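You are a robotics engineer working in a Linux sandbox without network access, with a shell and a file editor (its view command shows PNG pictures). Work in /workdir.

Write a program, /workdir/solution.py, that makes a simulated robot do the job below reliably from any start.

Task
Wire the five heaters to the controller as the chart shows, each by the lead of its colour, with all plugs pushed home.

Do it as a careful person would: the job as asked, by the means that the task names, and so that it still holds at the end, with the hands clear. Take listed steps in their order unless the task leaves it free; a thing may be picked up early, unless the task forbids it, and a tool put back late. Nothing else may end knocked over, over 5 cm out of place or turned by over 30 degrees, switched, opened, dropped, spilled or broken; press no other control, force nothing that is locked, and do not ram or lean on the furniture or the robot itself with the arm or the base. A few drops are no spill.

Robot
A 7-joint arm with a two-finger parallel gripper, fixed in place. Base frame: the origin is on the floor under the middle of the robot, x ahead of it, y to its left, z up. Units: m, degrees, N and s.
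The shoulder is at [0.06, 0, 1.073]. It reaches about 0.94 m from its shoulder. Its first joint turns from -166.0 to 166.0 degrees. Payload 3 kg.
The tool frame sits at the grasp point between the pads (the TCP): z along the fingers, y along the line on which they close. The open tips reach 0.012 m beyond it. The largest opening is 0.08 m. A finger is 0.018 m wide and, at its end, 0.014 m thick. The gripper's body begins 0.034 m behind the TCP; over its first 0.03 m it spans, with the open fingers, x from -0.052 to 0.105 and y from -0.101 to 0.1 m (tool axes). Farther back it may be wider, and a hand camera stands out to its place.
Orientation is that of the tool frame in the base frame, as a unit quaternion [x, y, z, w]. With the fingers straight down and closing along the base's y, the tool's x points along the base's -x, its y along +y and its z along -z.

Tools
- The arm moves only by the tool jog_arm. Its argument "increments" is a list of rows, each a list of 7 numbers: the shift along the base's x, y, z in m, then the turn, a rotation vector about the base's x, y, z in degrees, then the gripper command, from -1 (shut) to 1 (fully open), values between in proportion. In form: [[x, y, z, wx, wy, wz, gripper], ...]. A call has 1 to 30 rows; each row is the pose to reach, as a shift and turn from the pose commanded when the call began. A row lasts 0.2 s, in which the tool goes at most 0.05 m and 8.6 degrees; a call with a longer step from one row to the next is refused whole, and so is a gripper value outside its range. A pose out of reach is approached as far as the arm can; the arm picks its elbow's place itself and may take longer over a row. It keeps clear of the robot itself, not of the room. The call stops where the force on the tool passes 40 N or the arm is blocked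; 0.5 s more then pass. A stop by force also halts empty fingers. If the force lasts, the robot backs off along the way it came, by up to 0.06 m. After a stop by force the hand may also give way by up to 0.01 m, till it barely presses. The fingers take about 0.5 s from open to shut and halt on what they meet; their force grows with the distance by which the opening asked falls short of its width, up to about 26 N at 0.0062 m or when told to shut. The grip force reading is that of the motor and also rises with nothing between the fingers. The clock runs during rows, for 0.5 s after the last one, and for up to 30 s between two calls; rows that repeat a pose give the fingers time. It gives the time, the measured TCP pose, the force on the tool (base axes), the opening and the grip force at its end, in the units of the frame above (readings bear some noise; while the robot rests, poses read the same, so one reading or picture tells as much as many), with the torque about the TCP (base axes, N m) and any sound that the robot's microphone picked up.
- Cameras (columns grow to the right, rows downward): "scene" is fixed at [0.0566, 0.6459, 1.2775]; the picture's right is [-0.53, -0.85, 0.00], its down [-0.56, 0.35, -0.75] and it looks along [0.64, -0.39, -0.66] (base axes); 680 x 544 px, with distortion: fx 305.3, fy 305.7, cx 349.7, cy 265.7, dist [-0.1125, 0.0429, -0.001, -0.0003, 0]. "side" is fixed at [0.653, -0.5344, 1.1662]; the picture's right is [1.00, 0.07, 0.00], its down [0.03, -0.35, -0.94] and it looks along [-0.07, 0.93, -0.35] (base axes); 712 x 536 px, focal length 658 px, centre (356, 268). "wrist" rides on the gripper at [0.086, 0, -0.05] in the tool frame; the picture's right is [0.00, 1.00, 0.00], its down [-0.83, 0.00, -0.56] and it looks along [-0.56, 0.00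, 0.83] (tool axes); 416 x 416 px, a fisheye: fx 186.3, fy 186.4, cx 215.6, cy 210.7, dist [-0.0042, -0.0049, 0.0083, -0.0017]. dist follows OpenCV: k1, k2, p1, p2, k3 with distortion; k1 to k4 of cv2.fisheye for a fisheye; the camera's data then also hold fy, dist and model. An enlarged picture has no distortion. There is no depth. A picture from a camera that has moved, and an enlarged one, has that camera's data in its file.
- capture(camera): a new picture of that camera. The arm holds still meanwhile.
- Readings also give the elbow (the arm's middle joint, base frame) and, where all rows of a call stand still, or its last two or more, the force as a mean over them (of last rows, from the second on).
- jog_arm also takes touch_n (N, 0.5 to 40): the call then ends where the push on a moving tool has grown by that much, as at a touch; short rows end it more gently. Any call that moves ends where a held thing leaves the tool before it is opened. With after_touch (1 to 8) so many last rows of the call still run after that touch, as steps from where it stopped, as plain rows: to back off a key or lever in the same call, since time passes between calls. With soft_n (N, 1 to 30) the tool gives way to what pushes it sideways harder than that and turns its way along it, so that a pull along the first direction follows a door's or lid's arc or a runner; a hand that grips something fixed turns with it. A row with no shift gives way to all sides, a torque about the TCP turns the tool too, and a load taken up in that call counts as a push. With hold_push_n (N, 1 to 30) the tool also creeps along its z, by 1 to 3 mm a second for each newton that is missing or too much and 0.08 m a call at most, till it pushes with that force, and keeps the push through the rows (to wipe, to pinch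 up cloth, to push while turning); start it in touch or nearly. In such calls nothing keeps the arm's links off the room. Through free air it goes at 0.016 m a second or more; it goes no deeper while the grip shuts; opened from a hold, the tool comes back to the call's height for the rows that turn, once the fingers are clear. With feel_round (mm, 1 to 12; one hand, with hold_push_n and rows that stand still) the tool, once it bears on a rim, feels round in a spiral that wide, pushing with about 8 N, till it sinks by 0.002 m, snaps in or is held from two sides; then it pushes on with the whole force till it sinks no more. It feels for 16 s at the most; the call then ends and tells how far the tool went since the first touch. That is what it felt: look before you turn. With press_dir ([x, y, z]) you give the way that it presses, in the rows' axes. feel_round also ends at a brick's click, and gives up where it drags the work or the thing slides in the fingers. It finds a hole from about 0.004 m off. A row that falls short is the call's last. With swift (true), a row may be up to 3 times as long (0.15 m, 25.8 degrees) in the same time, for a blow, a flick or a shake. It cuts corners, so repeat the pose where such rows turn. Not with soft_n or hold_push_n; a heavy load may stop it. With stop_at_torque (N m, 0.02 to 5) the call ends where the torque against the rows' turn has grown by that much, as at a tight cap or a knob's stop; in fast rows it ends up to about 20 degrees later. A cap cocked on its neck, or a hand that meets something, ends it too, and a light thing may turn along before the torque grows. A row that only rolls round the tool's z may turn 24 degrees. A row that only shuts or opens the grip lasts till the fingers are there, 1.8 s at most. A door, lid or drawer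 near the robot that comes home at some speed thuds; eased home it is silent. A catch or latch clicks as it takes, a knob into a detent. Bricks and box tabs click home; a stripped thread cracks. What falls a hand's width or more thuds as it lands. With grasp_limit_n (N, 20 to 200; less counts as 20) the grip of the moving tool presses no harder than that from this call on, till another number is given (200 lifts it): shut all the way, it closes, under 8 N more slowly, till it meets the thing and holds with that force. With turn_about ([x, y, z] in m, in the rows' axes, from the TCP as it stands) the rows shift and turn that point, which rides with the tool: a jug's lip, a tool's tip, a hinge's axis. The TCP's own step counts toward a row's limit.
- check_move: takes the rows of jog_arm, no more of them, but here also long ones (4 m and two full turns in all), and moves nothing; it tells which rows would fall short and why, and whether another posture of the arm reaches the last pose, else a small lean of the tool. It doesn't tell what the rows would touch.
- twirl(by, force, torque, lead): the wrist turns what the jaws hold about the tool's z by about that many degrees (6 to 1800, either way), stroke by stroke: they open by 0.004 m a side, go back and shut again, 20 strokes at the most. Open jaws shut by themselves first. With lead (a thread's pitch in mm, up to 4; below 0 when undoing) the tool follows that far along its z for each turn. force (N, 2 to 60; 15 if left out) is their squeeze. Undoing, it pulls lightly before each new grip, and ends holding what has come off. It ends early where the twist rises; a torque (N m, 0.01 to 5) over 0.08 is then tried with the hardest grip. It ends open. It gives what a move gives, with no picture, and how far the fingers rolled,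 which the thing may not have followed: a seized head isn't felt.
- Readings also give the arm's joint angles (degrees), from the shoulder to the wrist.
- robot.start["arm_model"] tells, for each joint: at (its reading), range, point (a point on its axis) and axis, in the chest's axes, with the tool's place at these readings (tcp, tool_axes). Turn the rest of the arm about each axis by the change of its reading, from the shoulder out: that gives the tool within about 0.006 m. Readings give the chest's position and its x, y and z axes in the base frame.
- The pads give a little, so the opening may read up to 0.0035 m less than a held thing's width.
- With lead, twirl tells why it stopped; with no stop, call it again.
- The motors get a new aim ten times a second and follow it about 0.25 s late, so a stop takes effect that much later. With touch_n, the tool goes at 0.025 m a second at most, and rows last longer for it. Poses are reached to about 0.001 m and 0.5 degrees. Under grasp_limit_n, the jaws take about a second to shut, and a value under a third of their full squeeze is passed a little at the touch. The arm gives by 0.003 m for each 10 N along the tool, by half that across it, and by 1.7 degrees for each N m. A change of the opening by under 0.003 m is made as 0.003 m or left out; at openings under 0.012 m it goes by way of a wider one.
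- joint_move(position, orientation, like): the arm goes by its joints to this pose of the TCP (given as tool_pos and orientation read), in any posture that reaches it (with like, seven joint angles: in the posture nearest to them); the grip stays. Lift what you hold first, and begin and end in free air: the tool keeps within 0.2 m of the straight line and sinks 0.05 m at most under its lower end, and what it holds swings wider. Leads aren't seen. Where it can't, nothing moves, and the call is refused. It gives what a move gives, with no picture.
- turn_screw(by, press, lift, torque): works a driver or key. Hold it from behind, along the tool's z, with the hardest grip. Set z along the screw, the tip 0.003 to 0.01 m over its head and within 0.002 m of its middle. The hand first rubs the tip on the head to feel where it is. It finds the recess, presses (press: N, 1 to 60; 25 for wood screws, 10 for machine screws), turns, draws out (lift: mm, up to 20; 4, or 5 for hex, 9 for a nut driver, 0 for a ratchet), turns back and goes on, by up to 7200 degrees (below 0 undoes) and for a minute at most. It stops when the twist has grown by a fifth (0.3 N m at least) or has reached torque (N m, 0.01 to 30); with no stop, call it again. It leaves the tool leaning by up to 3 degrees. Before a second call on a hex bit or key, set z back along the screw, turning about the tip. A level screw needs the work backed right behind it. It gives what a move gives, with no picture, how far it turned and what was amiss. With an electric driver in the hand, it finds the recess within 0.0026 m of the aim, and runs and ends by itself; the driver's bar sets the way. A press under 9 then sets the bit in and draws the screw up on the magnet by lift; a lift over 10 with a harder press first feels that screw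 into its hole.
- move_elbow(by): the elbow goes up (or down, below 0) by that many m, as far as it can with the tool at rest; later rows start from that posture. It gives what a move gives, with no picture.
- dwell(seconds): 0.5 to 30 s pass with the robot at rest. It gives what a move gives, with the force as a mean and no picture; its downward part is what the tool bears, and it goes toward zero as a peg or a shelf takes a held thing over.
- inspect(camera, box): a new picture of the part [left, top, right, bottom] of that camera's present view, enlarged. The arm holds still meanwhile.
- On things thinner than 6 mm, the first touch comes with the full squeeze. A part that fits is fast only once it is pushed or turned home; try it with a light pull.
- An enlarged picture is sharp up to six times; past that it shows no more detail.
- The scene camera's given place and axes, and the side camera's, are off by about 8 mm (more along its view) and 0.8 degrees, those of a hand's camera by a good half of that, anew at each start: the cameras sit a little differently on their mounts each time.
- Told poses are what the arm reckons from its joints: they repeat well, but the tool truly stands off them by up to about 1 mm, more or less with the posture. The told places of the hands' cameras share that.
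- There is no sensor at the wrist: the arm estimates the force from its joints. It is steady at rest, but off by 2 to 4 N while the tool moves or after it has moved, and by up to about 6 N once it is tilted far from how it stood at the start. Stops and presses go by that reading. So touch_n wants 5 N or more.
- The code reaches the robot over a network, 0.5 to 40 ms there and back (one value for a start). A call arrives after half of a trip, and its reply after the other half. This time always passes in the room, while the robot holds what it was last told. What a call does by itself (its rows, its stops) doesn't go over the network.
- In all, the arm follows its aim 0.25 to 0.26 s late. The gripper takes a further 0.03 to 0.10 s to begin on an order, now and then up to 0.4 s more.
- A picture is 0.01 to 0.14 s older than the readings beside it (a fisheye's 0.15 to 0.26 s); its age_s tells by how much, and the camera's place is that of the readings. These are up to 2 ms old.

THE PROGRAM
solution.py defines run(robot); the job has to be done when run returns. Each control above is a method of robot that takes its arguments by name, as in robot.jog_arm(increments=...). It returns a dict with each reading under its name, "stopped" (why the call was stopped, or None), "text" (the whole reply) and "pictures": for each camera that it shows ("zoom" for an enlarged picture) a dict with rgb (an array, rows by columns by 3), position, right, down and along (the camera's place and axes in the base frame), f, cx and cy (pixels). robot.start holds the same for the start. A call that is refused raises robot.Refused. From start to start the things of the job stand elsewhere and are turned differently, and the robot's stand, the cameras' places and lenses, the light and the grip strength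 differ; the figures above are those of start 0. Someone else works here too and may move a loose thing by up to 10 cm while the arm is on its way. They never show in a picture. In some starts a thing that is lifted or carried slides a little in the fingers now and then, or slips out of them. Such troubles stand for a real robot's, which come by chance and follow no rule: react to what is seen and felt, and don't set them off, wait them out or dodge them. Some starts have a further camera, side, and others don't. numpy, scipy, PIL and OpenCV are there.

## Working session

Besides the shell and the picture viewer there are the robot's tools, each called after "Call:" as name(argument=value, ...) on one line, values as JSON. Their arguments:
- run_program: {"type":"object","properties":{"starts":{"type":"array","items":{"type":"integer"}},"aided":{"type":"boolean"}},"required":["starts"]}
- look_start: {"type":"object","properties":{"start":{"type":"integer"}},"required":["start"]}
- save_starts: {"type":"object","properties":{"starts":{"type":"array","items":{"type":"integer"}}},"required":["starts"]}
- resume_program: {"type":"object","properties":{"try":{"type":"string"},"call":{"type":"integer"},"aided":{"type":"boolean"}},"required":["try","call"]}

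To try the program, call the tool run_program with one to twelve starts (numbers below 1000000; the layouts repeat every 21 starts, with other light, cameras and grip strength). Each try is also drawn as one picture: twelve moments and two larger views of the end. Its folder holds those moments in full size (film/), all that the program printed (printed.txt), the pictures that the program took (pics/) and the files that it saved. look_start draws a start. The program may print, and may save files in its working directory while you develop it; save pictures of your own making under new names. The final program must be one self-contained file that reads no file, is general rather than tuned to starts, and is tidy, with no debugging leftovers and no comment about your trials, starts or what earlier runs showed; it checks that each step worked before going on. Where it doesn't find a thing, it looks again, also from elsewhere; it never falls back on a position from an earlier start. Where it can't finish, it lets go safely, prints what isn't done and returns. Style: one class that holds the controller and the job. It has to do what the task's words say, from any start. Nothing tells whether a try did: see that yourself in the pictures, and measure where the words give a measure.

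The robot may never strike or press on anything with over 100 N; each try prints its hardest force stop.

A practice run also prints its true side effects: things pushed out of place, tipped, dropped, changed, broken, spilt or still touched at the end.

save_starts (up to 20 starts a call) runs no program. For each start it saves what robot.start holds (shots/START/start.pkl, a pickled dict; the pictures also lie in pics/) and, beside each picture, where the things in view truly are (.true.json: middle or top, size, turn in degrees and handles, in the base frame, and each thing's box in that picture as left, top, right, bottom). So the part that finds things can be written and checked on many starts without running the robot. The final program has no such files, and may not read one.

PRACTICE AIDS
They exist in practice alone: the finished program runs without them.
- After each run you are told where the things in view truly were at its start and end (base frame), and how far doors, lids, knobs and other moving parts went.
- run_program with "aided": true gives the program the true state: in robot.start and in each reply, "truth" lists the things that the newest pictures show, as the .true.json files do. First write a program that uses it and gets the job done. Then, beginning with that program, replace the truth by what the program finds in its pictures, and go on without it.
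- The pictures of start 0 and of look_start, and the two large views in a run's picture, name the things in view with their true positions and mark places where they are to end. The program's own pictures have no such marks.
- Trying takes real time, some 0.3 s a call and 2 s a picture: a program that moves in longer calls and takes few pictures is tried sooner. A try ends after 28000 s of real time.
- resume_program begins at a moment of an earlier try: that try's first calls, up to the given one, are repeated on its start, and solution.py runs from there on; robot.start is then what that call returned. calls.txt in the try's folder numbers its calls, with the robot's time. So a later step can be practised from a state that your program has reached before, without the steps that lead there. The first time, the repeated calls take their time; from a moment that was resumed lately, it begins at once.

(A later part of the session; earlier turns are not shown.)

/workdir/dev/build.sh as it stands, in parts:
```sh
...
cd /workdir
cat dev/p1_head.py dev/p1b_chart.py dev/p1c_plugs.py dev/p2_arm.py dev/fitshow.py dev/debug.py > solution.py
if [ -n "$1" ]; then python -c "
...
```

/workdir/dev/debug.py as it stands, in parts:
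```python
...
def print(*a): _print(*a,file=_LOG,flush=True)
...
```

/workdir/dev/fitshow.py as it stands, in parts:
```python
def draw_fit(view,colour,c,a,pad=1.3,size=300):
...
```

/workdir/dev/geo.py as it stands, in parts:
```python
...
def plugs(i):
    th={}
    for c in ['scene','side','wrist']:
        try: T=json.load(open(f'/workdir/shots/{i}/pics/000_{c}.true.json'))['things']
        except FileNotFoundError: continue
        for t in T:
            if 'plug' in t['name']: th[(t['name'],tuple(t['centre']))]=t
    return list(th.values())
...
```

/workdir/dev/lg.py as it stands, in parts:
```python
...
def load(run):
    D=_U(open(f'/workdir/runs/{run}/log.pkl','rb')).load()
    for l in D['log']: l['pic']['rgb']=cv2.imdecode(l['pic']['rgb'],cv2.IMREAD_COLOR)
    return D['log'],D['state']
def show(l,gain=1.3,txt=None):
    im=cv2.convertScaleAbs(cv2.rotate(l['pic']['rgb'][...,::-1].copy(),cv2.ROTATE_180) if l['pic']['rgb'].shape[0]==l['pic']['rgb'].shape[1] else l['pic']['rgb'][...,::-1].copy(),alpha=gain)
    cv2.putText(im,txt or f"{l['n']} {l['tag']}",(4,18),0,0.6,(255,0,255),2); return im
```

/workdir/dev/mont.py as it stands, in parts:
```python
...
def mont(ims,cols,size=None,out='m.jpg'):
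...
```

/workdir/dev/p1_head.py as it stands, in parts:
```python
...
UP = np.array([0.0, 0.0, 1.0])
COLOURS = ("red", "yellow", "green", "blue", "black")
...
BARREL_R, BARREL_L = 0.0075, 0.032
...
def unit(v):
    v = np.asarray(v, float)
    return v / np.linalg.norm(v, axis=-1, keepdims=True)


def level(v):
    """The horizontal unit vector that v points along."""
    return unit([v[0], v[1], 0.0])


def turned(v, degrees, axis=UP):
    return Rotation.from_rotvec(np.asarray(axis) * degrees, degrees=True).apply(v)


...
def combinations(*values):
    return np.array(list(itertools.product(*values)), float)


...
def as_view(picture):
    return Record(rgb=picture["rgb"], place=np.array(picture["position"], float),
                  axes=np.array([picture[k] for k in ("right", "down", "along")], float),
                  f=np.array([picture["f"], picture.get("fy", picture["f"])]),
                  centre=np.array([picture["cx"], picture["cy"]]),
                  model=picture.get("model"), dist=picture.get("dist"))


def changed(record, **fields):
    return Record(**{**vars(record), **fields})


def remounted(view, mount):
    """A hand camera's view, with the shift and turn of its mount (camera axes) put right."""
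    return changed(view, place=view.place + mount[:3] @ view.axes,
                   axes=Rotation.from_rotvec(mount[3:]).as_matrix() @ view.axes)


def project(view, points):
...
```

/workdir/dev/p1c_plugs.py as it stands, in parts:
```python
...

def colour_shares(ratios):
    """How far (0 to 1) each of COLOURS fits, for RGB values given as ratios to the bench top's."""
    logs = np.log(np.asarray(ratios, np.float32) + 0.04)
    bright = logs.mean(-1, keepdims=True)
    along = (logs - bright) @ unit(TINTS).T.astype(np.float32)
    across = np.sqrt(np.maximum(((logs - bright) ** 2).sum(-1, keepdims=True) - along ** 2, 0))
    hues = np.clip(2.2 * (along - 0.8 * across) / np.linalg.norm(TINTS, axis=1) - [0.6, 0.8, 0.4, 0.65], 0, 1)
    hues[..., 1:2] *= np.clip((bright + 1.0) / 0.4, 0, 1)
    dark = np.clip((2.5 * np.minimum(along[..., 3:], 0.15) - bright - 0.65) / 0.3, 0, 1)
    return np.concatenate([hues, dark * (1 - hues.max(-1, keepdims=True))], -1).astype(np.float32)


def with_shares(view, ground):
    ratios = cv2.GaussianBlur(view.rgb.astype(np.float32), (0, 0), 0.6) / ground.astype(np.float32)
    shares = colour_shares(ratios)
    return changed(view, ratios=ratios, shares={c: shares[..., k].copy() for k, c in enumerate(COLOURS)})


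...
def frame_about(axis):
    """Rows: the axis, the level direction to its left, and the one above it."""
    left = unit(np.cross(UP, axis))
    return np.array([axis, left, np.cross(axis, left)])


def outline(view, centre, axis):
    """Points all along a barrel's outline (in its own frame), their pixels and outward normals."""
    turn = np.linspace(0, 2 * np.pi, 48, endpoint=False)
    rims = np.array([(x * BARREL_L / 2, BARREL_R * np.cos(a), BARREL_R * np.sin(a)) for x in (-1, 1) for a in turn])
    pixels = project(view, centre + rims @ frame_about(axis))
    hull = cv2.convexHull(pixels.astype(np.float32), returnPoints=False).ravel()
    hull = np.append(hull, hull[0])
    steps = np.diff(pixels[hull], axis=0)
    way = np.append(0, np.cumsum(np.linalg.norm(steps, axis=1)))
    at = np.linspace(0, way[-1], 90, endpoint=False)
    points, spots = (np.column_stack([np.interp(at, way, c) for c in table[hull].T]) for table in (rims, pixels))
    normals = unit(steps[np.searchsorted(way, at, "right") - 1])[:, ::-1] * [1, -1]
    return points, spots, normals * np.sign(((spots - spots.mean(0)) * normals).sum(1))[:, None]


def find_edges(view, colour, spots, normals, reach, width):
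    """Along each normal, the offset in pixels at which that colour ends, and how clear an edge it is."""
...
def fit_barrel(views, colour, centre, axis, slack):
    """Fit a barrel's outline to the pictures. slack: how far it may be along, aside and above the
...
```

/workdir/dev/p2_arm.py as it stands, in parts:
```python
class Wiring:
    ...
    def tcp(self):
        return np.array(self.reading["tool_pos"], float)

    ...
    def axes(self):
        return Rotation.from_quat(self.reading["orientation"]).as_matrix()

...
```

```bash
cd /workdir; grep -B3 '^push' runs/013_start0/log.txt | cut -c1-250 | grep -v '^--' | head -80
```

```text
   #196 t198.2 d[0.2, 7.3, -0.0] w[0, 0, 0]  p[330.9, -55.9, 36.9] F[0, -1, 0] g0.0139 q[8, 54, 15, 92, -3, 16, -28] 
   #197 t200.3 d[-0.4, 15.1, 0.3] w[0, 0, 0] {'touch_n': 6} p[330.5, -40.9, 36.6] F[-1, 0, 0] g0.0139 q[9, 56, 14, 89, -4, 18, -27] 
   #198 t203.8 d[-0.0, 32.0, 0.0] w[0, 0, 0] {'touch_n': 24} p[330.7, -26.4, 36.7] F[0, 0, 1] g0.0139 q[11, 58, 13, 84, -4, 20, -26] ["stopped in row 15: the force on the tool changed by as much as was asked; the commanded pose now lies on the row's 
push 198 24.4 
   #207 t215.7 d[0.5, 14.3, -0.7] w[0, 0, 0] {'touch_n': 6} p[330.8, -46.0, 36.6] F[-1, 0, 1] g0.0139 q[8, 55, 15, 90, -4, 17, -27] ["stopped in row 7: the force on the tool changed by as much as was asked; the commanded pose now lies on the row's li
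   #208 t219.4 d[0.0, 0.0, 0.0] w[0, 0, 0] {'hold_push_n': 8, 'feel_round': 4} p[330.5, -29.9, 37.1] F[0, -2, 0] g0.0139 q[10, 57, 14, 85, -4, 20, -26] ['stopped in row 3: it sank and bears again, or is held from two sides; the commanded pose is now 
   #209 t222.8 d[-0.0, 21.5, 0.0] w[0, 0, 0] {'touch_n': 24} p[330.5, -18.1, 36.9] F[0, -3, 1] g0.0139 q[11, 59, 14, 81, -4, 23, -26] ['heard: snap', "stopped in row 14: the force on the tool changed by as much as was asked; the commanded pose now li
push 209 32.2 heard: snap
   #236 t252.1 d[-0.2, 6.1, -0.5] w[0, 0, 0]  p[-0.7, -56.4, 44.7] F[1, 0, 1] g0.0139 q[47, 44, 1, 109, -10, 7, 12] 
   #237 t254.3 d[0.4, 15.2, -0.0] w[0, 0, 0] {'touch_n': 6} p[-0.3, -41.5, 44.3] F[-1, 0, 1] g0.0139 q[46, 46, 1, 106, -10, 9, 12] 
   #238 t257.7 d[0.0, 32.3, 0.0] w[0, 0, 0] {'touch_n': 24} p[-0.6, -26.2, 44.0] F[-1, 3, 0] g0.0139 q[46, 47, 1, 102, -10, 11, 11] ["stopped in row 15: the force on the tool changed by as much as was asked; the commanded pose now lies on the row's l
push 238 25.1 
   #246 t267.5 d[-0.6, 6.6, 0.4] w[0, 0, 0]  p[-0.3, -56.1, 45.2] F[0, 0, 0] g0.0139 q[46, 44, 1, 109, -10, 8, 12] 
   #247 t269.7 d[-0.2, 15.1, -0.8] w[0, 0, 0] {'touch_n': 6} p[-0.5, -43.9, 44.4] F[0, -1, 1] g0.0139 q[46, 45, 2, 106, -10, 10, 11] ["stopped in row 8: the force on the tool changed by as much as was asked; the commanded pose now lies on the row's l
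   #248 t275.0 d[0.0, 34.9, 0.0] w[0, 0, 0] {'touch_n': 24} p[-0.4, -18.5, 44.2] F[2, -4, 0] g0.0139 q[45, 48, 2, 99, -10, 14, 10] ['heard: snap', "stopped in row 24: the force on the tool changed by as much as was asked; the commanded pose now lies 
push 248 32.5 heard: snap
   #275 t307.6 d[0.6, 15.2, 0.4] w[0, 0, 0] {'touch_n': 6} p[-50.4, -50.0, 46.7] F[1, -2, 0] g0.0139 q[58, 47, -4, 111, 12, -10, -4] ["stopped in row 8: the force on the tool changed by as much as was asked; the commanded pose now lies on the row's l
   #276 t324.7 d[0.0, 0.0, 0.0] w[0, 0, 0] {'hold_push_n': 8, 'feel_round': 4} p[-53.0, -45.4, 47.9] F[1, -9, -2] g0.0139 q[58, 47, -4, 110, 12, -8, -4] 
   #277 t329.8 d[-0.0, 33.4, 0.0] w[0, 0, 0] {'touch_n': 24} p[-53.4, -14.9, 48.5] F[-1, -20, 2] g0.0143 q[59, 50, -5, 103, 12, -5, -3] 
push 277 39.1 
   #310 t368.3 d[-0.2, 7.3, -0.4] w[0, 0, 0]  p[388.2, -55.8, 37.5] F[1, -1, 1] g0.0136 q[22, 56, -5, 83, 33, 24, -54] 
   #311 t370.4 d[-0.2, 14.6, -0.2] w[0, 0, 0] {'touch_n': 6} p[388.0, -41.6, 37.6] F[1, -1, 1] g0.0139 q[22, 59, -6, 79, 32, 26, -52] 
   #312 t375.4 d[0.0, 32.4, 0.0] w[0, 0, 0] {'touch_n': 24} p[388.1, -17.5, 36.9] F[1, -3, 2] g0.0139 q[23, 63, -7, 71, 30, 30, -48] ['heard: snap', "stopped in row 22: the force on the tool changed by as much as was asked; the commanded pose now lie
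push 312 33.6 heard: snap
   #337 t404.7 d[0.0, 6.5, 0.1] w[0, 0, 0]  p[272.0, -55.2, 36.6] F[-1, 0, 0] g0.0139 q[15, 50, 11, 99, 0, 12, -25] 
   #338 t406.9 d[0.1, 15.5, 0.3] w[0, 0, 0] {'touch_n': 6} p[272.7, -39.5, 37.1] F[0, 0, 0] g0.0139 q[16, 52, 11, 95, 0, 13, -24] 
   #339 t410.8 d[0.0, 31.8, 0.0] w[0, 0, 0] {'touch_n': 24} p[272.4, -20.6, 37.2] F[1, 0, 0] g0.0139 q[17, 55, 10, 89, 0, 17, -23] ["stopped in row 17: the force on the tool changed by as much as was asked; the commanded pose now lies on the row's li
push 339 29.1 
   #347 t420.7 d[0.7, 6.8, 0.2] w[0, 0, 0]  p[273.2, -55.7, 36.6] F[0, -1, 0] g0.0139 q[14, 51, 12, 99, -1, 12, -24] 
   #348 t422.9 d[-0.8, 15.7, 0.3] w[0, 0, 0] {'touch_n': 6} p[272.5, -39.2, 36.8] F[0, -1, 0] g0.0139 q[15, 52, 12, 95, -1, 14, -23] 
   #349 t426.9 d[0.0, 31.2, 0.0] w[0, 0, 0] {'touch_n': 24} p[272.5, -19.7, 37.1] F[1, 3, -1] g0.0139 q[16, 55, 11, 89, -2, 17, -22] ["stopped in row 17: the force on the tool changed by as much as was asked; the commanded pose now lies on the row's 
push 349 30.2 
   #357 t437.1 d[0.1, 7.6, 0.5] w[0, 0, 0]  p[272.8, -54.6, 37.3] F[0, 0, 0] g0.0139 q[13, 51, 13, 99, -3, 11, -23] 
   #358 t439.2 d[-0.1, 14.9, -0.5] w[0, 0, 0] {'touch_n': 6} p[272.5, -39.4, 36.7] F[0, -1, 0] g0.0139 q[14, 53, 12, 95, -3, 13, -22] 
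   #359 t443.9 d[-0.0, 31.6, 0.0] w[0, 0, 0] {'touch_n': 24} p[272.7, -18.0, 37.1] F[-1, -3, 0] g0.0139 q[16, 55, 12, 89, -3, 17, -21] ['heard: snap', "stopped in row 21: the force on the tool changed by as much as was asked; the commanded pose now l
push 359 31.6 heard: snap
   #384 t476.0 d[-0.1, 15.1, 0.2] w[0, 0, 0] {'touch_n': 6} p[214.9, -47.0, 37.3] F[0, 1, 0] g0.0139 q[9, 52, 20, 100, -30, 12, 2] ["stopped in row 7: the force on the tool changed by as much as was asked; the commanded pose now lies on the row's lin
   #385 t479.8 d[0.0, 0.0, 0.0] w[0, 0, 0] {'hold_push_n': 8, 'feel_round': 4} p[214.4, -30.9, 37.8] F[0, -1, 0] g0.0139 q[10, 54, 20, 96, -29, 15, 2] ['stopped in row 3: it sank and bears again, or is held from two sides; the commanded pose is now t
   #386 t483.2 d[0.0, 21.3, 0.0] w[0, 0, 0] {'touch_n': 24} p[214.5, -19.6, 37.5] F[0, -1, 1] g0.0139 q[11, 55, 20, 93, -28, 17, 1] ['heard: snap', "stopped in row 14: the force on the tool changed by as much as was asked; the commanded pose now lies
push 386 32.1 heard: snap
   #409 t513.0 d[-0.3, 7.3, -0.1] w[0, 0, 0]  p[-100.0, -55.4, 41.8] F[1, 0, 0] g0.0139 q[45, 47, 9, 103, -42, 12, 46] 
   #410 t515.1 d[0.0, 14.8, -0.0] w[0, 0, 0] {'touch_n': 6} p[-100.2, -40.6, 41.8] F[0, 0, 1] g0.0139 q[45, 49, 9, 100, -41, 14, 44] 
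   #411 t519.9 d[0.0, 32.0, 0.0] w[0, 0, 0] {'touch_n': 24} p[-100.5, -18.4, 42.1] F[-1, -1, 0] g0.0139 q[44, 52, 11, 94, -39, 17, 41] ['heard: snap', "stopped in row 21: the force on the tool changed by as much as was asked; the commanded pose now l
push 411 32.1 heard: snap
   #454 t575.2 d[-0.5, 6.5, -0.4] w[0, 0, 0]  p[446.2, -55.9, 35.7] F[0, 0, 1] g0.0136 q[-10, 68, 31, 72, -28, 31, -24] 
   #455 t577.3 d[0.0, 15.4, 0.7] w[0, 0, 0] {'touch_n': 6} p[445.7, -40.4, 36.4] F[0, 0, 0] g0.0136 q[-8, 70, 31, 67, -28, 33, -24] 
   #456 t582.1 d[0.0, 31.8, 0.0] w[0, 0, 0] {'touch_n': 24} p[446.3, -18.3, 36.6] F[-1, -2, 0] g0.0136 q[-4, 75, 31, 57, -26, 38, -25] ['heard: snap', "stopped in row 21: the force on the tool changed by as much as was asked; the commanded pose now l
push 456 32.2 heard: snap
   #510 t651.8 d[0.6, 15.6, 0.7] w[0, 0, 0] {'touch_n': 6} p[-50.4, -50.8, 48.8] F[0, -1, 0] g0.0136 q[59, 47, -7, 112, -4, -11, 13] ["stopped in row 7: the force on the tool changed by as much as was asked; the commanded pose now lies on the row's l
   #511 t668.9 d[0.0, 0.0, 0.0] w[0, 0, 0] {'hold_push_n': 8, 'feel_round': 4} p[-49.8, -40.9, 50.1] F[-3, -9, 0] g0.0136 q[58, 47, -7, 110, -5, -10, 12] 
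   #512 t673.2 d[0.0, 27.8, 0.0] w[0, 0, 0] {'touch_n': 24} p[-48.4, -17.2, 48.9] F[1, -19, 2] g0.0139 q[57, 50, -6, 104, -5, -7, 11] 
push 512 37.8 
   #543 t716.0 d[0.3, 14.9, 0.5] w[0, 0, 0] {'touch_n': 6} p[99.5, -46.0, 43.1] F[0, 0, 0] g0.0139 q[47, 46, -5, 105, 25, 9, -25] ["stopped in row 8: the force on the tool changed by as much as was asked; the commanded pose now lies on the row's line
   #544 t719.9 d[0.0, 0.0, 0.0] w[0, 0, 0] {'hold_push_n': 8, 'feel_round': 4} p[99.1, -29.2, 43.5] F[0, -1, -1] g0.0139 q[48, 48, -6, 101, 24, 12, -23] ['stopped in row 3: it sank and bears again, or is held from two sides; the commanded pose is now
   #545 t723.3 d[0.0, 19.4, 0.0] w[0, 0, 0] {'touch_n': 24} p[99.4, -17.7, 43.1] F[0, -6, 0] g0.0139 q[48, 49, -7, 98, 24, 14, -22] ['heard: snap', "stopped in row 13: the force on the tool changed by as much as was asked; the commanded pose now lies
push 545 34.0 heard: snap
   #587 t779.5 d[0.4, 15.1, 0.7] w[0, 0, 0] {'touch_n': 6} p[-50.5, -46.8, 45.0] F[1, -3, 0] g0.0136 q[61, 47, -4, 108, 33, -6, -23] ["stopped in row 7: the force on the tool changed by as much as was asked; the commanded pose now lies on the row's l
   #588 t796.6 d[0.0, 0.0, 0.0] w[0, 0, 0] {'hold_push_n': 8, 'feel_round': 4} p[-51.0, -40.9, 47.3] F[-2, -8, 0] g0.0139 q[62, 48, -5, 107, 32, -5, -22] 
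   #589 t801.6 d[0.0, 32.6, 0.0] w[0, 0, 0] {'touch_n': 24} p[-48.9, -14.5, 45.3] F[0, -29, 2] g0.0143 q[64, 51, -9, 100, 32, 0, -19] 
push 589 35.6 
   #620 t844.3 d[0.6, 15.6, 0.9] w[0, 0, 0] {'touch_n': 6} p[-50.4, -47.1, 49.0] F[1, -2, 1] g0.0136 q[66, 48, -6, 104, 57, -3, -43] ["stopped in row 8: the force on the tool changed by as much as was asked; the commanded pose now lies on the row's l
   #621 t861.5 d[0.0, 0.0, 0.0] w[0, 0, 0] {'hold_push_n': 8, 'feel_round': 4} p[-47.2, -43.8, 46.1] F[2, -9, 3] g0.0136 q[65, 49, -6, 104, 55, -3, -41] 
   #622 t866.6 d[0.0, 33.6, 0.0] w[0, 0, 0] {'touch_n': 24} p[-48.1, -15.0, 45.6] F[2, -25, 5] g0.0139 q[69, 52, -13, 98, 52, 3, -35] 
push 622 37.1 
   #671 t932.6 d[0.8, 15.0, 0.3] w[0, 0, 0] {'touch_n': 6} p[-50.3, -48.3, 46.0] F[0, -2, 1] g0.0139 q[70, 49, -10, 102, 71, -1, -54] ["stopped in row 7: the force on the tool changed by as much as was asked; the commanded pose now lies on the row's 
   #672 t949.5 d[0.0, 0.0, 0.0] w[0, 0, 0] {'hold_push_n': 8, 'feel_round': 4} p[-50.5, -42.4, 47.1] F[-1, -9, 0] g0.0139 q[69, 50, -10, 101, 68, -1, -51] 
   #673 t954.4 d[0.0, 32.9, 0.0] w[0, 0, 0] {'touch_n': 24} p[-50.1, -14.5, 45.3] F[2, -20, 1] g0.0143 q[74, 54, -18, 96, 62, 4, -42] 
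push 673 36.9 
   #702 t994.5 d[0.1, 7.0, -0.5] w[0, 0, 0]  p[-50.6, -56.4, 47.3] F[1, -1, 0] g0.0136 q[87, 52, -32, 103, 62, 18, -32] 
   #703 t996.6 d[-0.1, 14.8, 0.5] w[0, 0, 0] {'touch_n': 6} p[-50.3, -41.8, 47.3] F[-2, -2, 0] g0.0136 q[86, 54, -33, 100, 61, 20, -31] 
   #704 t1001.8 d[0.0, 32.2, 0.0] w[0, 0, 0] {'touch_n': 24} p[-50.6, -17.5, 47.0] F[-1, -2, 0] g0.0136 q[84, 57, -34, 94, 58, 24, -27] ['heard: snap', "stopped in row 22: the force on the tool changed by as much as was asked; the commanded pose now 
push 704 34.0 heard: snap
   #745 t1056.8 d[-0.7, 6.8, 0.0] w[0, 0, 0]  p[49.0, -55.9, 43.6] F[0, -2, 1] g0.0139 q[76, 51, -31, 103, 63, 21, -44] 
   #746 t1058.9 d[0.1, 14.8, 0.2] w[0, 0, 0] {'touch_n': 6} p[49.2, -42.2, 43.4] F[0, -2, 0] g0.0139 q[75, 53, -31, 100, 63, 22, -42] 
   #747 t1063.7 d[0.0, 33.0, 0.0] w[0, 0, 0] {'touch_n': 24} p[49.2, -19.1, 43.6] F[1, -4, 1] g0.0139 q[75, 56, -33, 95, 61, 26, -39] ['heard: snap', "stopped in row 21: the force on the tool changed by as much as was asked; the commanded pose now li
push 747 32.0 heard: snap
```

```bash
cd /workdir; cat > dev/t5.py <<'E'
import sys; sys.path.insert(0,'/workdir')
for f in ('p1_head','p1b_chart','p1c_plugs','fitshow'): exec(open(f'/workdir/dev/{f}.py').read())
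from dev.lg import *
log,st=load('013_start0')
ims=[]
for n in (270,582,192,232,306,333):
    l=[l for l in log if l['n']==n][0]
    v=with_shares(remounted(as_view(l['pic']),st['mount']),st['ground'])
    ims.append(cv2.resize(show(l,1.6),(330,330)))
    print(v.rgb.shape,v.f)
    if n==270:
        x=v.rgb.shape[1]//2
        for y in range(0,v.rgb.shape[0],12): print(y,v.ratios[y,x].round(2),v.shares['yellow'][y,x].round(2),v.shares['black'][y,x].round(2))
mont(ims,3,None,'m.jpg')
E
python dev/t5.py
```

```text
(416, 416, 3) [1141.1 1141.1]
0 [0.87 0.87 0.87] 0.0 0.0
12 [0.9  0.9  0.91] 0.0 0.0
24 [0.72 0.66 0.5 ] 0.04 0.0
36 [0.65 0.53 0.22] 0.6 0.0
48 [0.65 0.54 0.21] 0.59 0.0
60 [0.65 0.53 0.21] 0.59 0.0
72 [0.67 0.55 0.22] 0.64 0.0
84 [0.22 0.19 0.11] 0.0 0.0
96 [0.14 0.15 0.15] 0.0 1.0
108 [0.13 0.14 0.16] 0.0 1.0
120 [0.11 0.12 0.13] 0.0 1.0
132 [0.11 0.12 0.14] 0.0 1.0
144 [0.1  0.1  0.11] 0.0 1.0
156 [0.1  0.1  0.11] 0.0 1.0
168 [0.74 0.61 0.26] 0.94 0.0
180 [0.73 0.61 0.25] 0.9 0.0
192 [0.75 0.63 0.27] 0.99 0.0
204 [0.75 0.63 0.24] 0.91 0.0
216 [0.67 0.57 0.31] 0.89 0.0
228 [0.66 0.56 0.31] 0.79 0.0
240 [0.65 0.56 0.32] 0.75 0.0
252 [0.67 0.57 0.34] 0.69 0.0
264 [0.6  0.53 0.36] 0.3 0.0
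276 [0.5  0.46 0.34] 0.01 0.0
288 [0.67 0.59 0.38] 0.41 0.0
300 [0.66 0.68 0.76] 0.0 0.0
312 [0.86 0.86 0.87] 0.0 0.0
324 [0.83 0.82 0.82] 0.0 0.0
336 [0.15 0.27 0.6 ] 0.0 0.0
348 [0.25 0.46 1.05] 0.0 0.0
360 [0.33 0.56 1.24] 0.0 0.0
372 [0.29 0.53 1.22] 0.0 0.0
384 [0.29 0.43 0.87] 0.0 0.0
396 [0.59 0.58 0.58] 0.0 0.0
408 [0.54 0.54 0.53] 0.0 0.0
(416, 416, 3) [1130.7 1130.7]
(416, 416, 3) [1158.1 1158.1]
(416, 416, 3) [1143.2 1143.2]
(416, 416, 3) [1158.1 1158.1]
(416, 416, 3) [1134.8 1134.8]
```

View /workdir/m.jpg

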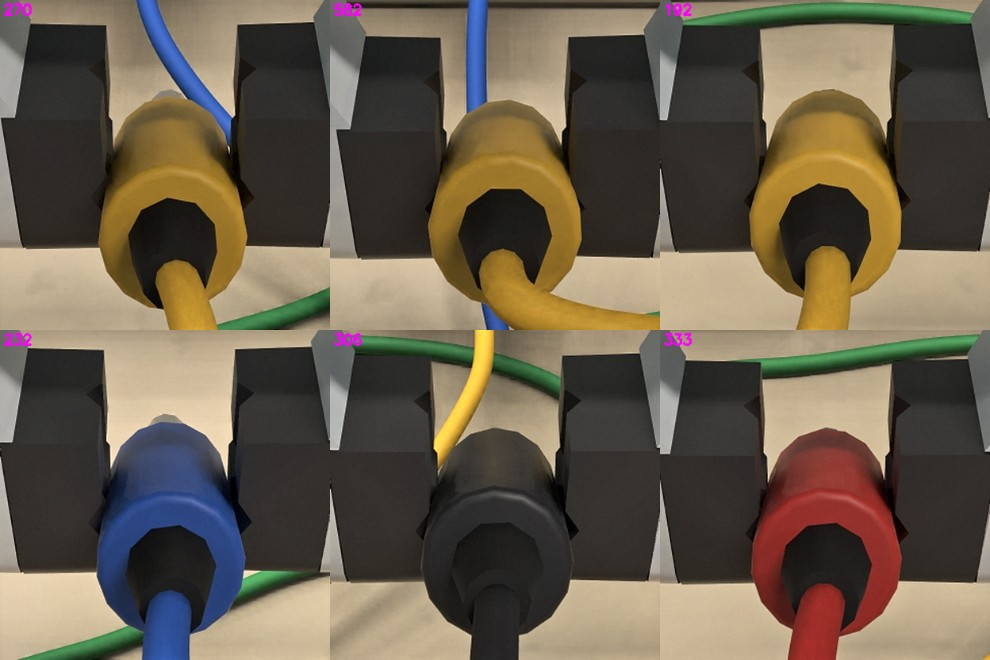

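```bash
cd /workdir; python - <<'E'
import re
s=open('dev/p1c_plugs.py').read()
s=s.replace('''def colour_shares(ratios):
    """How far (0 to 1) each of COLOURS fits, for RGB values given as ratios to the bench top's."""''','''def colour_shares(ratios, least=(0.6, 0.8, 0.4, 0.65)):
    """How far (0 to 1) each of COLOURS fits, for RGB values given as ratios to the bench top's."""''')
s=s.replace("- [0.6, 0.8, 0.4, 0.65], 0, 1)","- least, 0, 1)")
s=s.replace("    shares = colour_shares(ratios)\n    return changed(view, ratios","    shares = colour_shares(ratios, least=0.3)   # a sheen pales the barrels\n    return changed(view, ratios")
open('dev/p1c_plugs.py','w').write(s)
E
cat > dev/t5.py <<'E'
import sys; sys.path.insert(0,'/workdir')
for f in ('p1_head','p1b_chart','p1c_plugs','fitshow'): exec(open(f'/workdir/dev/{f}.py').read())
from dev.lg import *
from dev.lg import _U
run=sys.argv[1]
log,st=load(run); notes=_U(open(f'runs/{run}/log.pkl','rb')).load()['notes']
ims=[]
for kind,n,col,c,ax,sup in notes:
    if kind!='held': continue
    l=[l for l in log if l['n']==n][0]
    v=with_shares(remounted(as_view(l['pic']),st['mount']),st['ground'])
    tcp=np.array(l['tool_pos']); A=Rotation.from_quat(l['orientation']).as_matrix()
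    c0=tcp+A@[-.002,0,.009]; a0=A@[-np.sin(np.radians(67)),0,np.cos(np.radians(67))]
    fits = [fit_barrel([v], col, c0 + along * a0, turned(a0, tilt, A[:, 1]),(0.004, 0.001, 0.003, 0.03, 0.15)) for along, tilt in combinations((0, -0.006, 0.006), (0, -12, 12))]
    P=lambda ax:np.degrees(np.arctan2(-(ax@A)[0],(ax@A)[2]))
    c1,a1,(s1,)=max(fits,key=lambda f:f[2][0])
    print(n,col,'old',round(P(ax),1),'new',((c1-tcp)@A*1000).round(1),round(P(a1),1),round(np.degrees((a1@A)[1]),1),round(s1,2),'tip',((c1+.046*a1-tcp)@A*1000).round(1),[(round(P(f[1])),round(f[2][0],2)) for f in fits] if '-v' in sys.argv else '')
    im=draw_fit(v,col,c1,a1,1.3,200); cv2.putText(im,f"{n} {s1:.2f}",(2,12),0,0.42,(255,0,255),1); ims.append(im)
mont(ims,7,None,'m.jpg')
E
python dev/t5.py 013_start0
```

```text
192 yellow old 68.8 new [-1.9 -0.2  9.2] 68.7 -0.7 0.75 tip [-44.8  -0.8  25.8] 
202 yellow old 68.4 new [-1.6 -0.3  9. ] 68.4 -0.4 0.74 tip [-44.4  -0.6  25.9] 
232 blue old 70.0 new [-1.5 -0.2 10.4] 69.9 0.2 0.86 tip [-44.7  -0.1  26.3] 
242 blue old 70.7 new [-1.4 -0.4 10. ] 70.5 0.1 0.86 tip [-44.8  -0.3  25.4] 
270 yellow old 57.8 new [-2.  -0.3 10.7] 70.1 0.1 0.65 tip [-45.3  -0.3  26.3] 
281 yellow old 62.9 new [-6.4 -0.5 23.1] 63.6 -0.4 0.36 tip [-47.6  -0.8  43.6] 
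306 black old 68.5 new [-2.4 -0.2 10.5] 68.7 -0.0 0.54 tip [-45.3  -0.3  27.1] 
333 red old 68.4 new [-0.8 -0.4  8.8] 68.3 -0.4 0.85 tip [-43.6  -0.7  25.7] 
343 red old 68.3 new [-1.2 -0.   8.7] 68.3 -0.2 0.87 tip [-43.9  -0.2  25.8] 
353 red old 68.2 new [-1.   0.2  8.7] 68.2 -0.1 0.87 tip [-43.7   0.   25.8] 
379 blue old 68.9 new [-2.6 -0.3  9.8] 68.8 -0.5 0.82 tip [-45.5  -0.7  26.4] 
405 red old 68.7 new [-1.7 -0.2  7.6] 68.6 0.6 0.87 tip [-44.6   0.3  24.4] 
450 green old 69.2 new [-2.1 -0.3  8.7] 69.2 -0.3 0.8 tip [-45.1  -0.6  25. ] 
505 yellow old 57.0 new [-1.4 -0.3 13.5] 66.1 -0.2 0.79 tip [-43.5  -0.4  32.1] 
516 yellow old 69.0 new [-6.  -0.5 19.1] 103.5 0.6 0.33 tip [-50.7  -0.    8.3] 
538 black old 69.5 new [-1.8 -0.3  8.6] 68.9 -0.0 0.52 tip [-44.7  -0.4  25.2] 
582 yellow old 59.6 new [-0.3 -0.1  7.4] 67.7 -0.0 0.64 tip [-42.8  -0.1  24.9] 
593 yellow old 55.1 new [-6.  -0.3 20.1] 65.9 -0.2 0.36 tip [-48.   -0.5  38.9] 
615 yellow old 59.4 new [ 0.2 -0.2 11.2] 73.1 -0.2 0.65 tip [-43.8  -0.4  24.5] 
626 yellow old 71.9 new [-5.4  0.  19.3] 96.9 0.8 0.39 tip [-51.1   0.7  13.7] 
666 yellow old 58.9 new [-0.5 -0.3  9.1] 68.4 -0.5 0.7 tip [-43.3  -0.8  26. ] 
677 yellow old 65.6 new [-6.2 -0.3 20. ] 65.2 -0.4 0.33 tip [-48.   -0.6  39.2] 
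698 yellow old 69.0 new [-1.  -0.2 12.9] 68.9 0.5 0.7 tip [-43.9   0.2  29.5] 
741 green old 70.5 new [-2.1 -0.3  9. ] 70.5 0.2 0.84 tip [-45.5  -0.1  24.4] 
```

View /workdir/m.jpg

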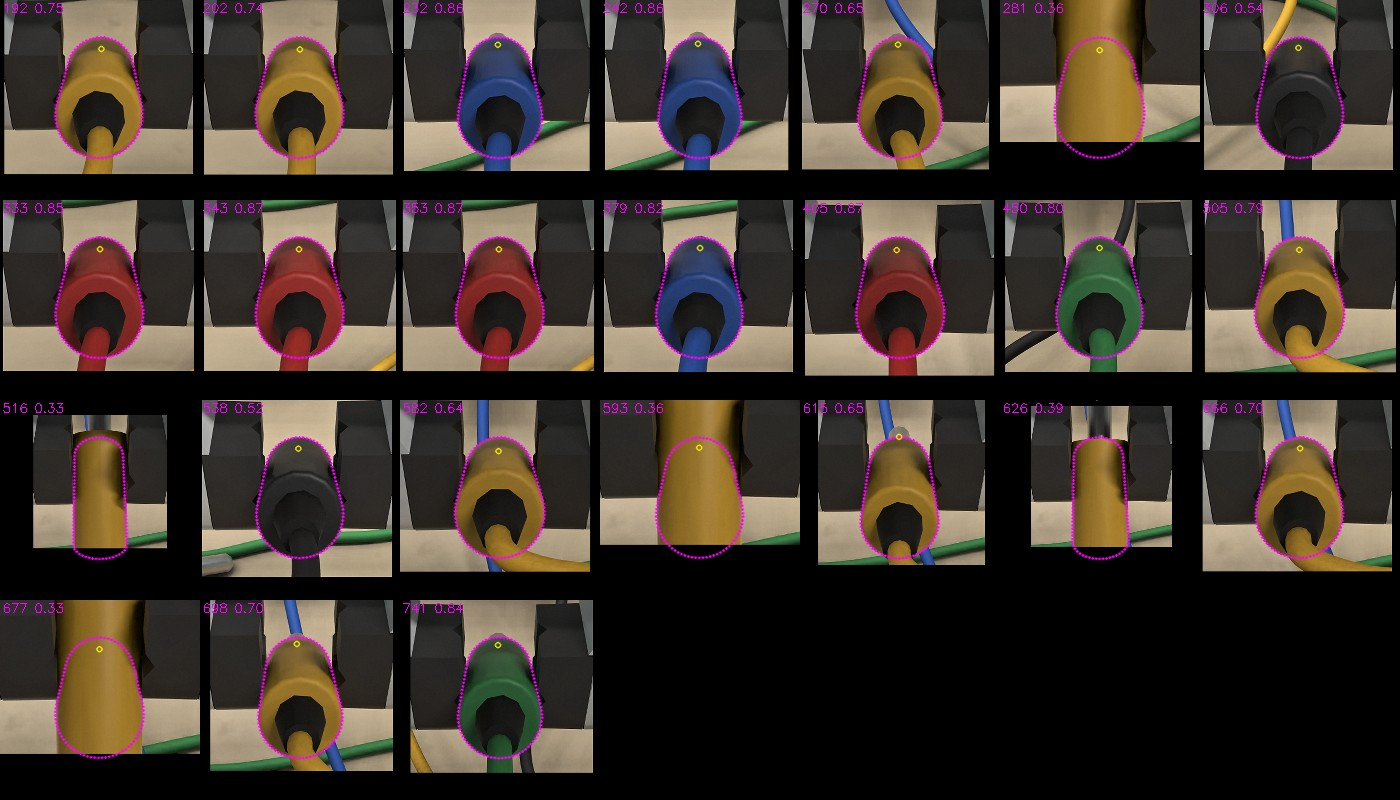

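```bash
cd /workdir; cat > dev/t6.py <<'E'
import sys; sys.path.insert(0,'/workdir')
for f in ('p1_head','p1b_chart','p1c_plugs','fitshow'): exec(open(f'/workdir/dev/{f}.py').read())
from dev.lg import *
from dev.lg import _U
run='013_start0'
log,st=load(run); notes=_U(open(f'runs/{run}/log.pkl','rb')).load()['notes']
ims=[]
for kind,n,col,c,ax,sup in notes:
    if n not in (53,326,372,242,615,741): continue
    l=[l for l in log if l['n']==n][0]
    v=with_shares(remounted(as_view(l['pic']),st['mount']),st['ground'])
    if kind=='held':
        tcp=np.array(l['tool_pos']); A=Rotation.from_quat(l['orientation']).as_matrix()
        c0=tcp+A@[-.002,0,.009]; a0=A@[-np.sin(np.radians(67)),0,np.cos(np.radians(67))]
        c,ax,_=fit_barrel([v], col, c0, a0,(0.004, 0.001, 0.003, 0.03, 0.15))
    k=2.4 if kind=='held' else 2
    m=project(v,c+(0.005*ax))
    M=np.array([[k,0,250-k*m[0]],[0,k,250-k*m[1]]])
    im=cv2.warpAffine(cv2.convertScaleAbs(v.rgb[...,::-1].copy(),alpha=1.5),M,(500,500),flags=cv2.INTER_CUBIC)
    F=frame_about(ax); t=np.linspace(0,2*np.pi,36)
    for x,r in ((-.016,.0075),(.016,.0075),(.046,.003)):
        for p in project(v,c+np.column_stack([x+0*t,r*np.cos(t),r*np.sin(t)])@F): cv2.circle(im,tuple(((p*k+M[:,2])*16).astype(int)),12,(255,0,255),-1,cv2.LINE_AA,4)
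    ims.append(cv2.rotate(im,cv2.ROTATE_180))
mont(ims,3,None,'m.jpg')
E
python dev/t6.py
```

```text
(no output)
```

View /workdir/m.jpg

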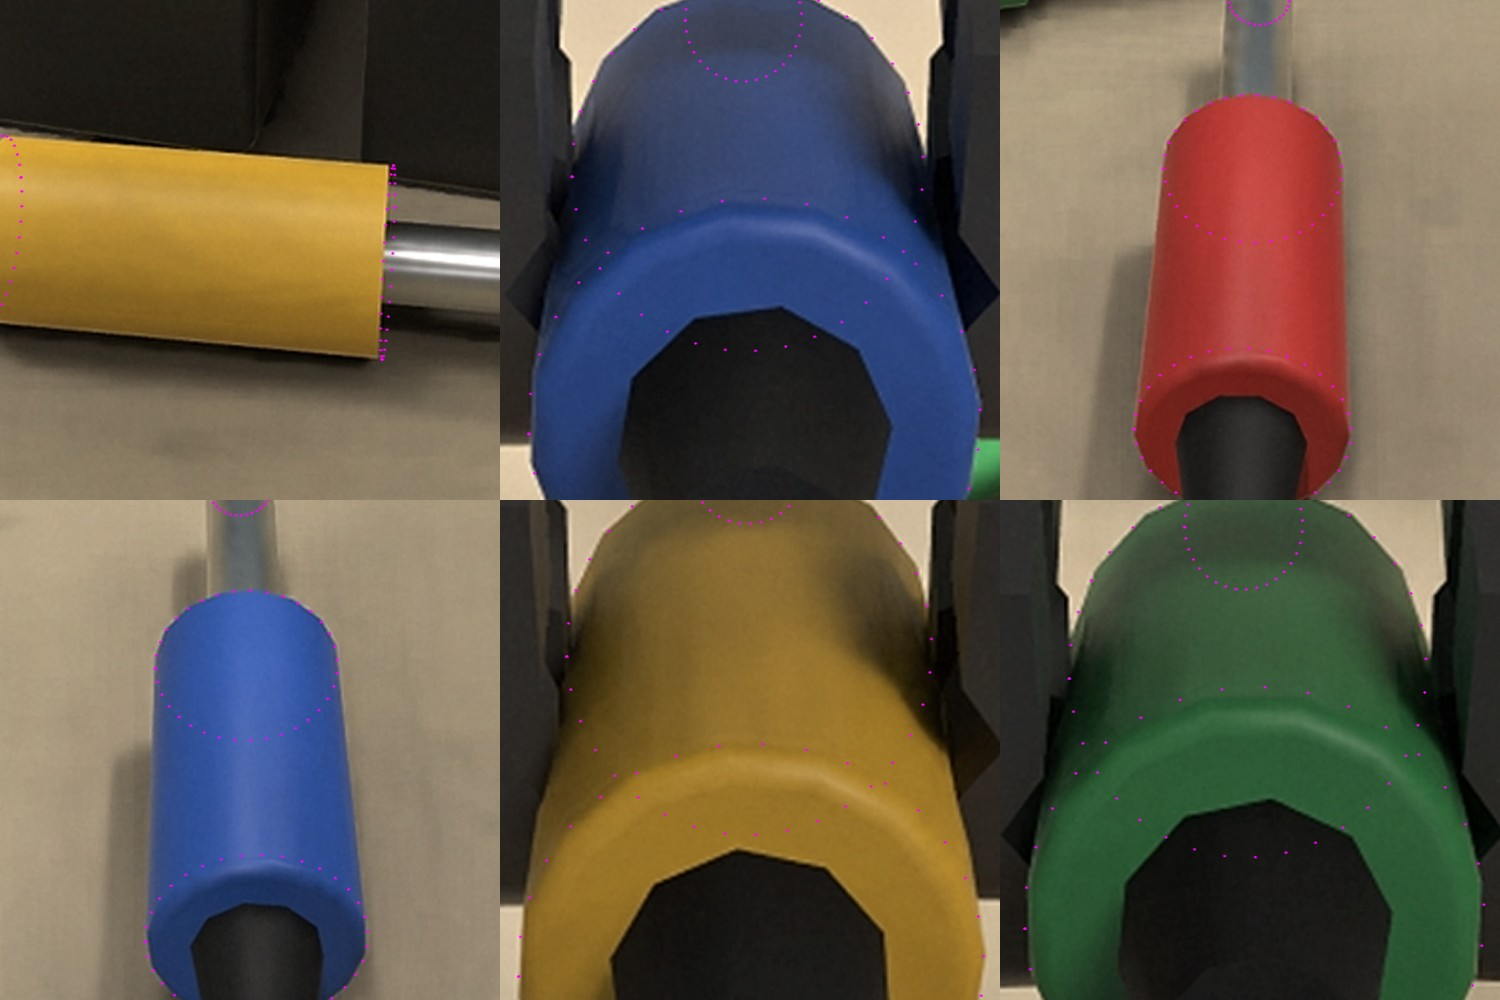

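```bash
cd /workdir; python -c "
from dev.geo import *
print(plugs(0)[:2])"; cat > dev/t7.py <<'E'
import sys; sys.path.insert(0,'/workdir')
for f in ('p1_head','p1b_chart','p1c_plugs','fitshow'): exec(open(f'/workdir/dev/{f}.py').read())
from dev.lg import *
from dev.lg import _U
run='013_start0'
log,st=load(run); notes=_U(open(f'runs/{run}/log.pkl','rb')).load()['notes']
B=np.column_stack([st['right'],st['inward'],UP]); ob=lambda p:(p-st['origin'])@B
for kind,n,col,c,ax,sup in notes:
    if kind=='held': continue
    l=[l for l in log if l['n']==n][0]
    v=with_shares(remounted(as_view(l['pic']),st['mount']),st['ground'])
    if kind=='home':
        S=st['rows'].reshape(-1,3); c=S[np.linalg.norm(S-c,axis=1).argmin()]-.016*st['inward']; ax=st['inward']
    else:
        if abs(ax[2])>.06 or ob(c)[2]>.0085: continue
        sight=(v.place-c)/(v.place-c)[2]; c=c+(0.0075-ob(c)[2])*sight; ax=level(ax)
    F=frame_about(ax); x=np.zeros(5)
    for reach in (.002,.001,.0006):
        cc=c+x[:2]@F[:2]; a=unit(ax+x[2]*F[1])
        pts,sp,nm=outline(v,cc,a); sc=v.f[0]/np.linalg.norm(c-v.place); w=max(1.2,.0003*sc)
        off,cl=find_edges(v,col,sp,nm,max(reach*sc,2*w),w); fo=sp+off[:,None]*nm
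        def res(x):
            P=pts*[1+x[3],1+x[4],1+x[4]]
            return ((project(v,c+x[:2]@F[:2]+P@frame_about(unit(ax+x[2]*F[1])))-fo)*nm).sum(1)*cl
        r=least_squares(res,x,x_scale=[.001,.001,.03,.03,.03],loss='cauchy'); x=r.x
    print(kind,n,col,'view angle',round(np.degrees(np.arccos(abs(unit(c-v.place)@ax)))),'d',round(np.linalg.norm(c-v.place),3),'L',round(32*(1+x[3]),2),'R',round(7.5*(1+x[4]),2),'along',round(x[0]*1000,1),'side',round(x[1]*1000,1),'rms',np.median(np.abs(r.fun)).round(2))
E
python dev/t7.py
```

```text
[{'name': 'red plug', 'centre': [0.253, 0.568, 0.737], 'size': [0.015, 0.015, 0.072], 'yaw': -134.0, 'tilt': 90, 'foot_top_z': [0.729, 0.746], 'box': [348, 87, 378, 119]}, {'name': 'red plug', 'centre': [0.68, 0.164, 0.737], 'size': [0.015, 0.015, 0.072], 'yaw': 47.0, 'tilt': 90, 'foot_top_z': [0.729, 0.746], 'box': [196, 231, 213, 244]}]
close 53 yellow view angle 82 d 0.135 L 31.59 R 7.51 along -0.2 side 0.0 rms 0.12
close 80 green view angle 89 d 0.158 L 31.84 R 7.44 along 0.1 side -0.0 rms 0.1
close 106 yellow view angle 89 d 0.158 L 31.83 R 7.48 along 0.1 side -0.0 rms 0.12
close 160 green view angle 87 d 0.158 L 31.88 R 7.44 along -0.4 side 0.0 rms 0.09
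close 185 yellow view angle 41 d 0.137 L 31.17 R 7.33 along -0.1 side -0.0 rms 0.12
close 225 blue view angle 40 d 0.139 L 30.98 R 7.35 along -0.2 side 0.0 rms 0.17
close 263 yellow view angle 40 d 0.139 L 31.01 R 7.37 along -0.0 side 0.0 rms 0.14
close 299 black view angle 40 d 0.14 L 31.27 R 7.38 along 0.0 side -0.0 rms 0.13
close 326 red view angle 40 d 0.14 L 31.57 R 7.36 along -0.0 side 0.0 rms 0.15
close 372 blue view angle 40 d 0.139 L 31.31 R 7.38 along -0.0 side -0.0 rms 0.11
close 398 red view angle 41 d 0.138 L 31.08 R 7.31 along -0.1 side -0.0 rms 0.13
close 423 green view angle 88 d 0.158 L 31.73 R 7.45 along -0.1 side -0.0 rms 0.09
close 443 green view angle 40 d 0.139 L 31.43 R 7.29 along 0.0 side 0.0 rms 0.24
close 468 green view angle 89 d 0.155 L 31.65 R 7.38 along 0.0 side -0.0 rms 0.11
close 489 green view angle 42 d 0.138 L 31.48 R 7.35 along 0.0 side 0.0 rms 0.21
close 531 black view angle 41 d 0.138 L 31.11 R 7.32 along 0.0 side -0.0 rms 0.17
close 659 yellow view angle 40 d 0.139 L 31.42 R 7.49 along -0.1 side -0.0 rms 0.14
close 715 green view angle 90 d 0.159 L 31.89 R 7.45 along 0.2 side -0.0 rms 0.13
close 734 green view angle 40 d 0.139 L 30.98 R 7.35 along -0.1 side -0.0 rms 0.13
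home 751 black view angle 61 d 0.245 L 31.59 R 7.37 along 1.3 side 0.6 rms 0.06
home 752 yellow view angle 60 d 0.238 L 31.38 R 7.44 along 1.1 side 0.6 rms 0.15
home 753 blue view angle 63 d 0.264 L 31.55 R 7.46 along 1.1 side 0.7 rms 0.26
home 754 green view angle 63 d 0.265 L 31.9 R 7.39 along 0.8 side 0.4 rms 0.19
home 755 red view angle 61 d 0.244 L 31.45 R 7.41 along 0.8 side 0.5 rms 0.38
home 757 yellow view angle 61 d 0.242 L 31.45 R 7.43 along 1.2 side 0.2 rms 0.17
home 758 green view angle 61 d 0.243 L 31.62 R 7.38 along 1.1 side 0.3 rms 0.41
home 759 red view angle 63 d 0.257 L 31.64 R 7.4 along 1.2 side 0.6 rms 0.14
home 760 black view angle 63 d 0.258 L 31.56 R 7.4 along 1.2 side 0.1 rms 0.08
home 761 blue view angle 60 d 0.237 L 31.49 R 7.42 along 1.0 side 0.3 rms 0.26
```

```bash
cd /workdir; python - <<'E'
s=open('dev/p1c_plugs.py').read()
s=s.replace('''    rims = np.array([(x * BARREL_L / 2, BARREL_R * np.cos(a), BARREL_R * np.sin(a)) for x in (-1, 1) for a in turn])
''','''    half, radius = BARREL_L / 2 - 0.0001, BARREL_R - 0.0001     # as they show in pictures
    rims = np.array([(x, radius * np.cos(a), radius * np.sin(a)) for x in (-half, half) for a in turn])
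''')
open('dev/p1c_plugs.py','w').write(s)
E
python dev/t5.py 013_start0 | head -14; python - <<'E'
import sys; sys.path.insert(0,'/workdir')
from dev.lg import *
log,st=load('013_start0')
B=np.column_stack([st['right'],st['inward'],[0,0,1]]); ob=lambda p:(np.array(p)-st['origin'])@B*1000
print(st['origin'],st['mount'])
print(ob(st['rows'].reshape(-1,3)))
print(ob([(0.478,0.612,0.766),(0.513,0.577,.766),(0.549,0.542,.766),(0.584,0.506,.766),(0.619,0.471,.766),(0.701,0.39,.76),(0.742,0.349,0.76),(0.783,0.308,.76),(0.824,0.267,.76),(0.864,0.226,.76)]))
E
```

```text
192 yellow old 68.8 new [-0.8 -0.2  8.4] 68.7 -0.7 0.75 tip [-43.7  -0.8  25.1] 
202 yellow old 68.4 new [-0.5 -0.3  8.2] 68.3 -0.4 0.74 tip [-43.3  -0.6  25.2] 
232 blue old 70.0 new [-0.5 -0.2  9.7] 69.8 0.2 0.86 tip [-43.6  -0.1  25.5] 
242 blue old 70.7 new [-0.3 -0.3  9.2] 70.4 0.1 0.86 tip [-43.7  -0.3  24.7] 
270 yellow old 57.8 new [-1.  -0.3  9.9] 70.1 0.1 0.65 tip [-44.2  -0.3  25.6] 
281 yellow old 62.9 new [-5.2 -0.5 22.1] 63.6 -0.3 0.35 tip [-46.4  -0.7  42.6] 
306 black old 68.5 new [-1.3 -0.2  9.7] 68.7 0.0 0.54 tip [-44.2  -0.2  26.4] 
333 red old 68.4 new [ 0.3 -0.4  8. ] 68.3 -0.4 0.85 tip [-42.5  -0.7  25. ] 
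343 red old 68.3 new [-0.1  0.   7.9] 68.2 -0.2 0.86 tip [-42.8  -0.2  25. ] 
353 red old 68.2 new [0.1 0.2 7.9] 68.1 -0.1 0.87 tip [-42.6   0.1  25. ] 
379 blue old 68.9 new [-1.5 -0.3  9. ] 68.7 -0.5 0.82 tip [-44.4  -0.7  25.7] 
405 red old 68.7 new [-0.5 -0.2  6.7] 68.5 0.5 0.87 tip [-43.3   0.2  23.6] 
450 green old 69.2 new [-0.9 -0.3  7.9] 69.1 -0.3 0.81 tip [-43.9  -0.6  24.3] 
505 yellow old 57.0 new [-0.3 -0.3 12.7] 66.1 -0.2 0.8 tip [-42.4  -0.4  31.3] 
[0.5537 0.5453 0.7298] [ 0.0003  0.0004 -0.0053  0.0074 -0.0108 -0.0022]
[[-99.7866   0.0118  35.9043]
 [-49.8681  -0.0158  35.9272]
 [  0.       0.      35.8715]
 [ 49.8498  -0.037   35.8514]
 [ 99.6738  -0.0515  35.816 ]
 [214.9146   0.3983  30.0141]
 [272.8367   0.3788  30.0043]
 [330.6488   0.3735  30.051 ]
 [388.4719   0.3921  30.017 ]
 [446.2283   0.4616  29.9135]]
[[-100.6282   -6.4718   36.1774]
 [ -51.1307   -6.4175   36.1774]
 [  -0.927    -5.6553   36.1774]
 [  49.2784   -6.3073   36.1774]
 [  98.7758   -6.253    36.1774]
 [ 214.0334   -5.4195   30.1774]
 [ 272.0161   -5.3559   30.1774]
 [ 329.9988   -5.2923   30.1774]
 [ 387.9815   -5.2287   30.1774]
 [ 445.2579   -5.873    30.1774]]
```

```bash
cd /workdir; sed -i 's/n not in (53,326,372,242,615,741)/n not in (232,270,698,242,615,741)/; s/m=project(v,c+(0.005\*ax))/m=project(v,c+(0.046*ax))/; s/k=2.4 if/k=3 if/; s/250-k/150-k/g; s/(500,500)/(300,300)/' dev/t6.py; python dev/t6.py
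```

```text
(no output)
```

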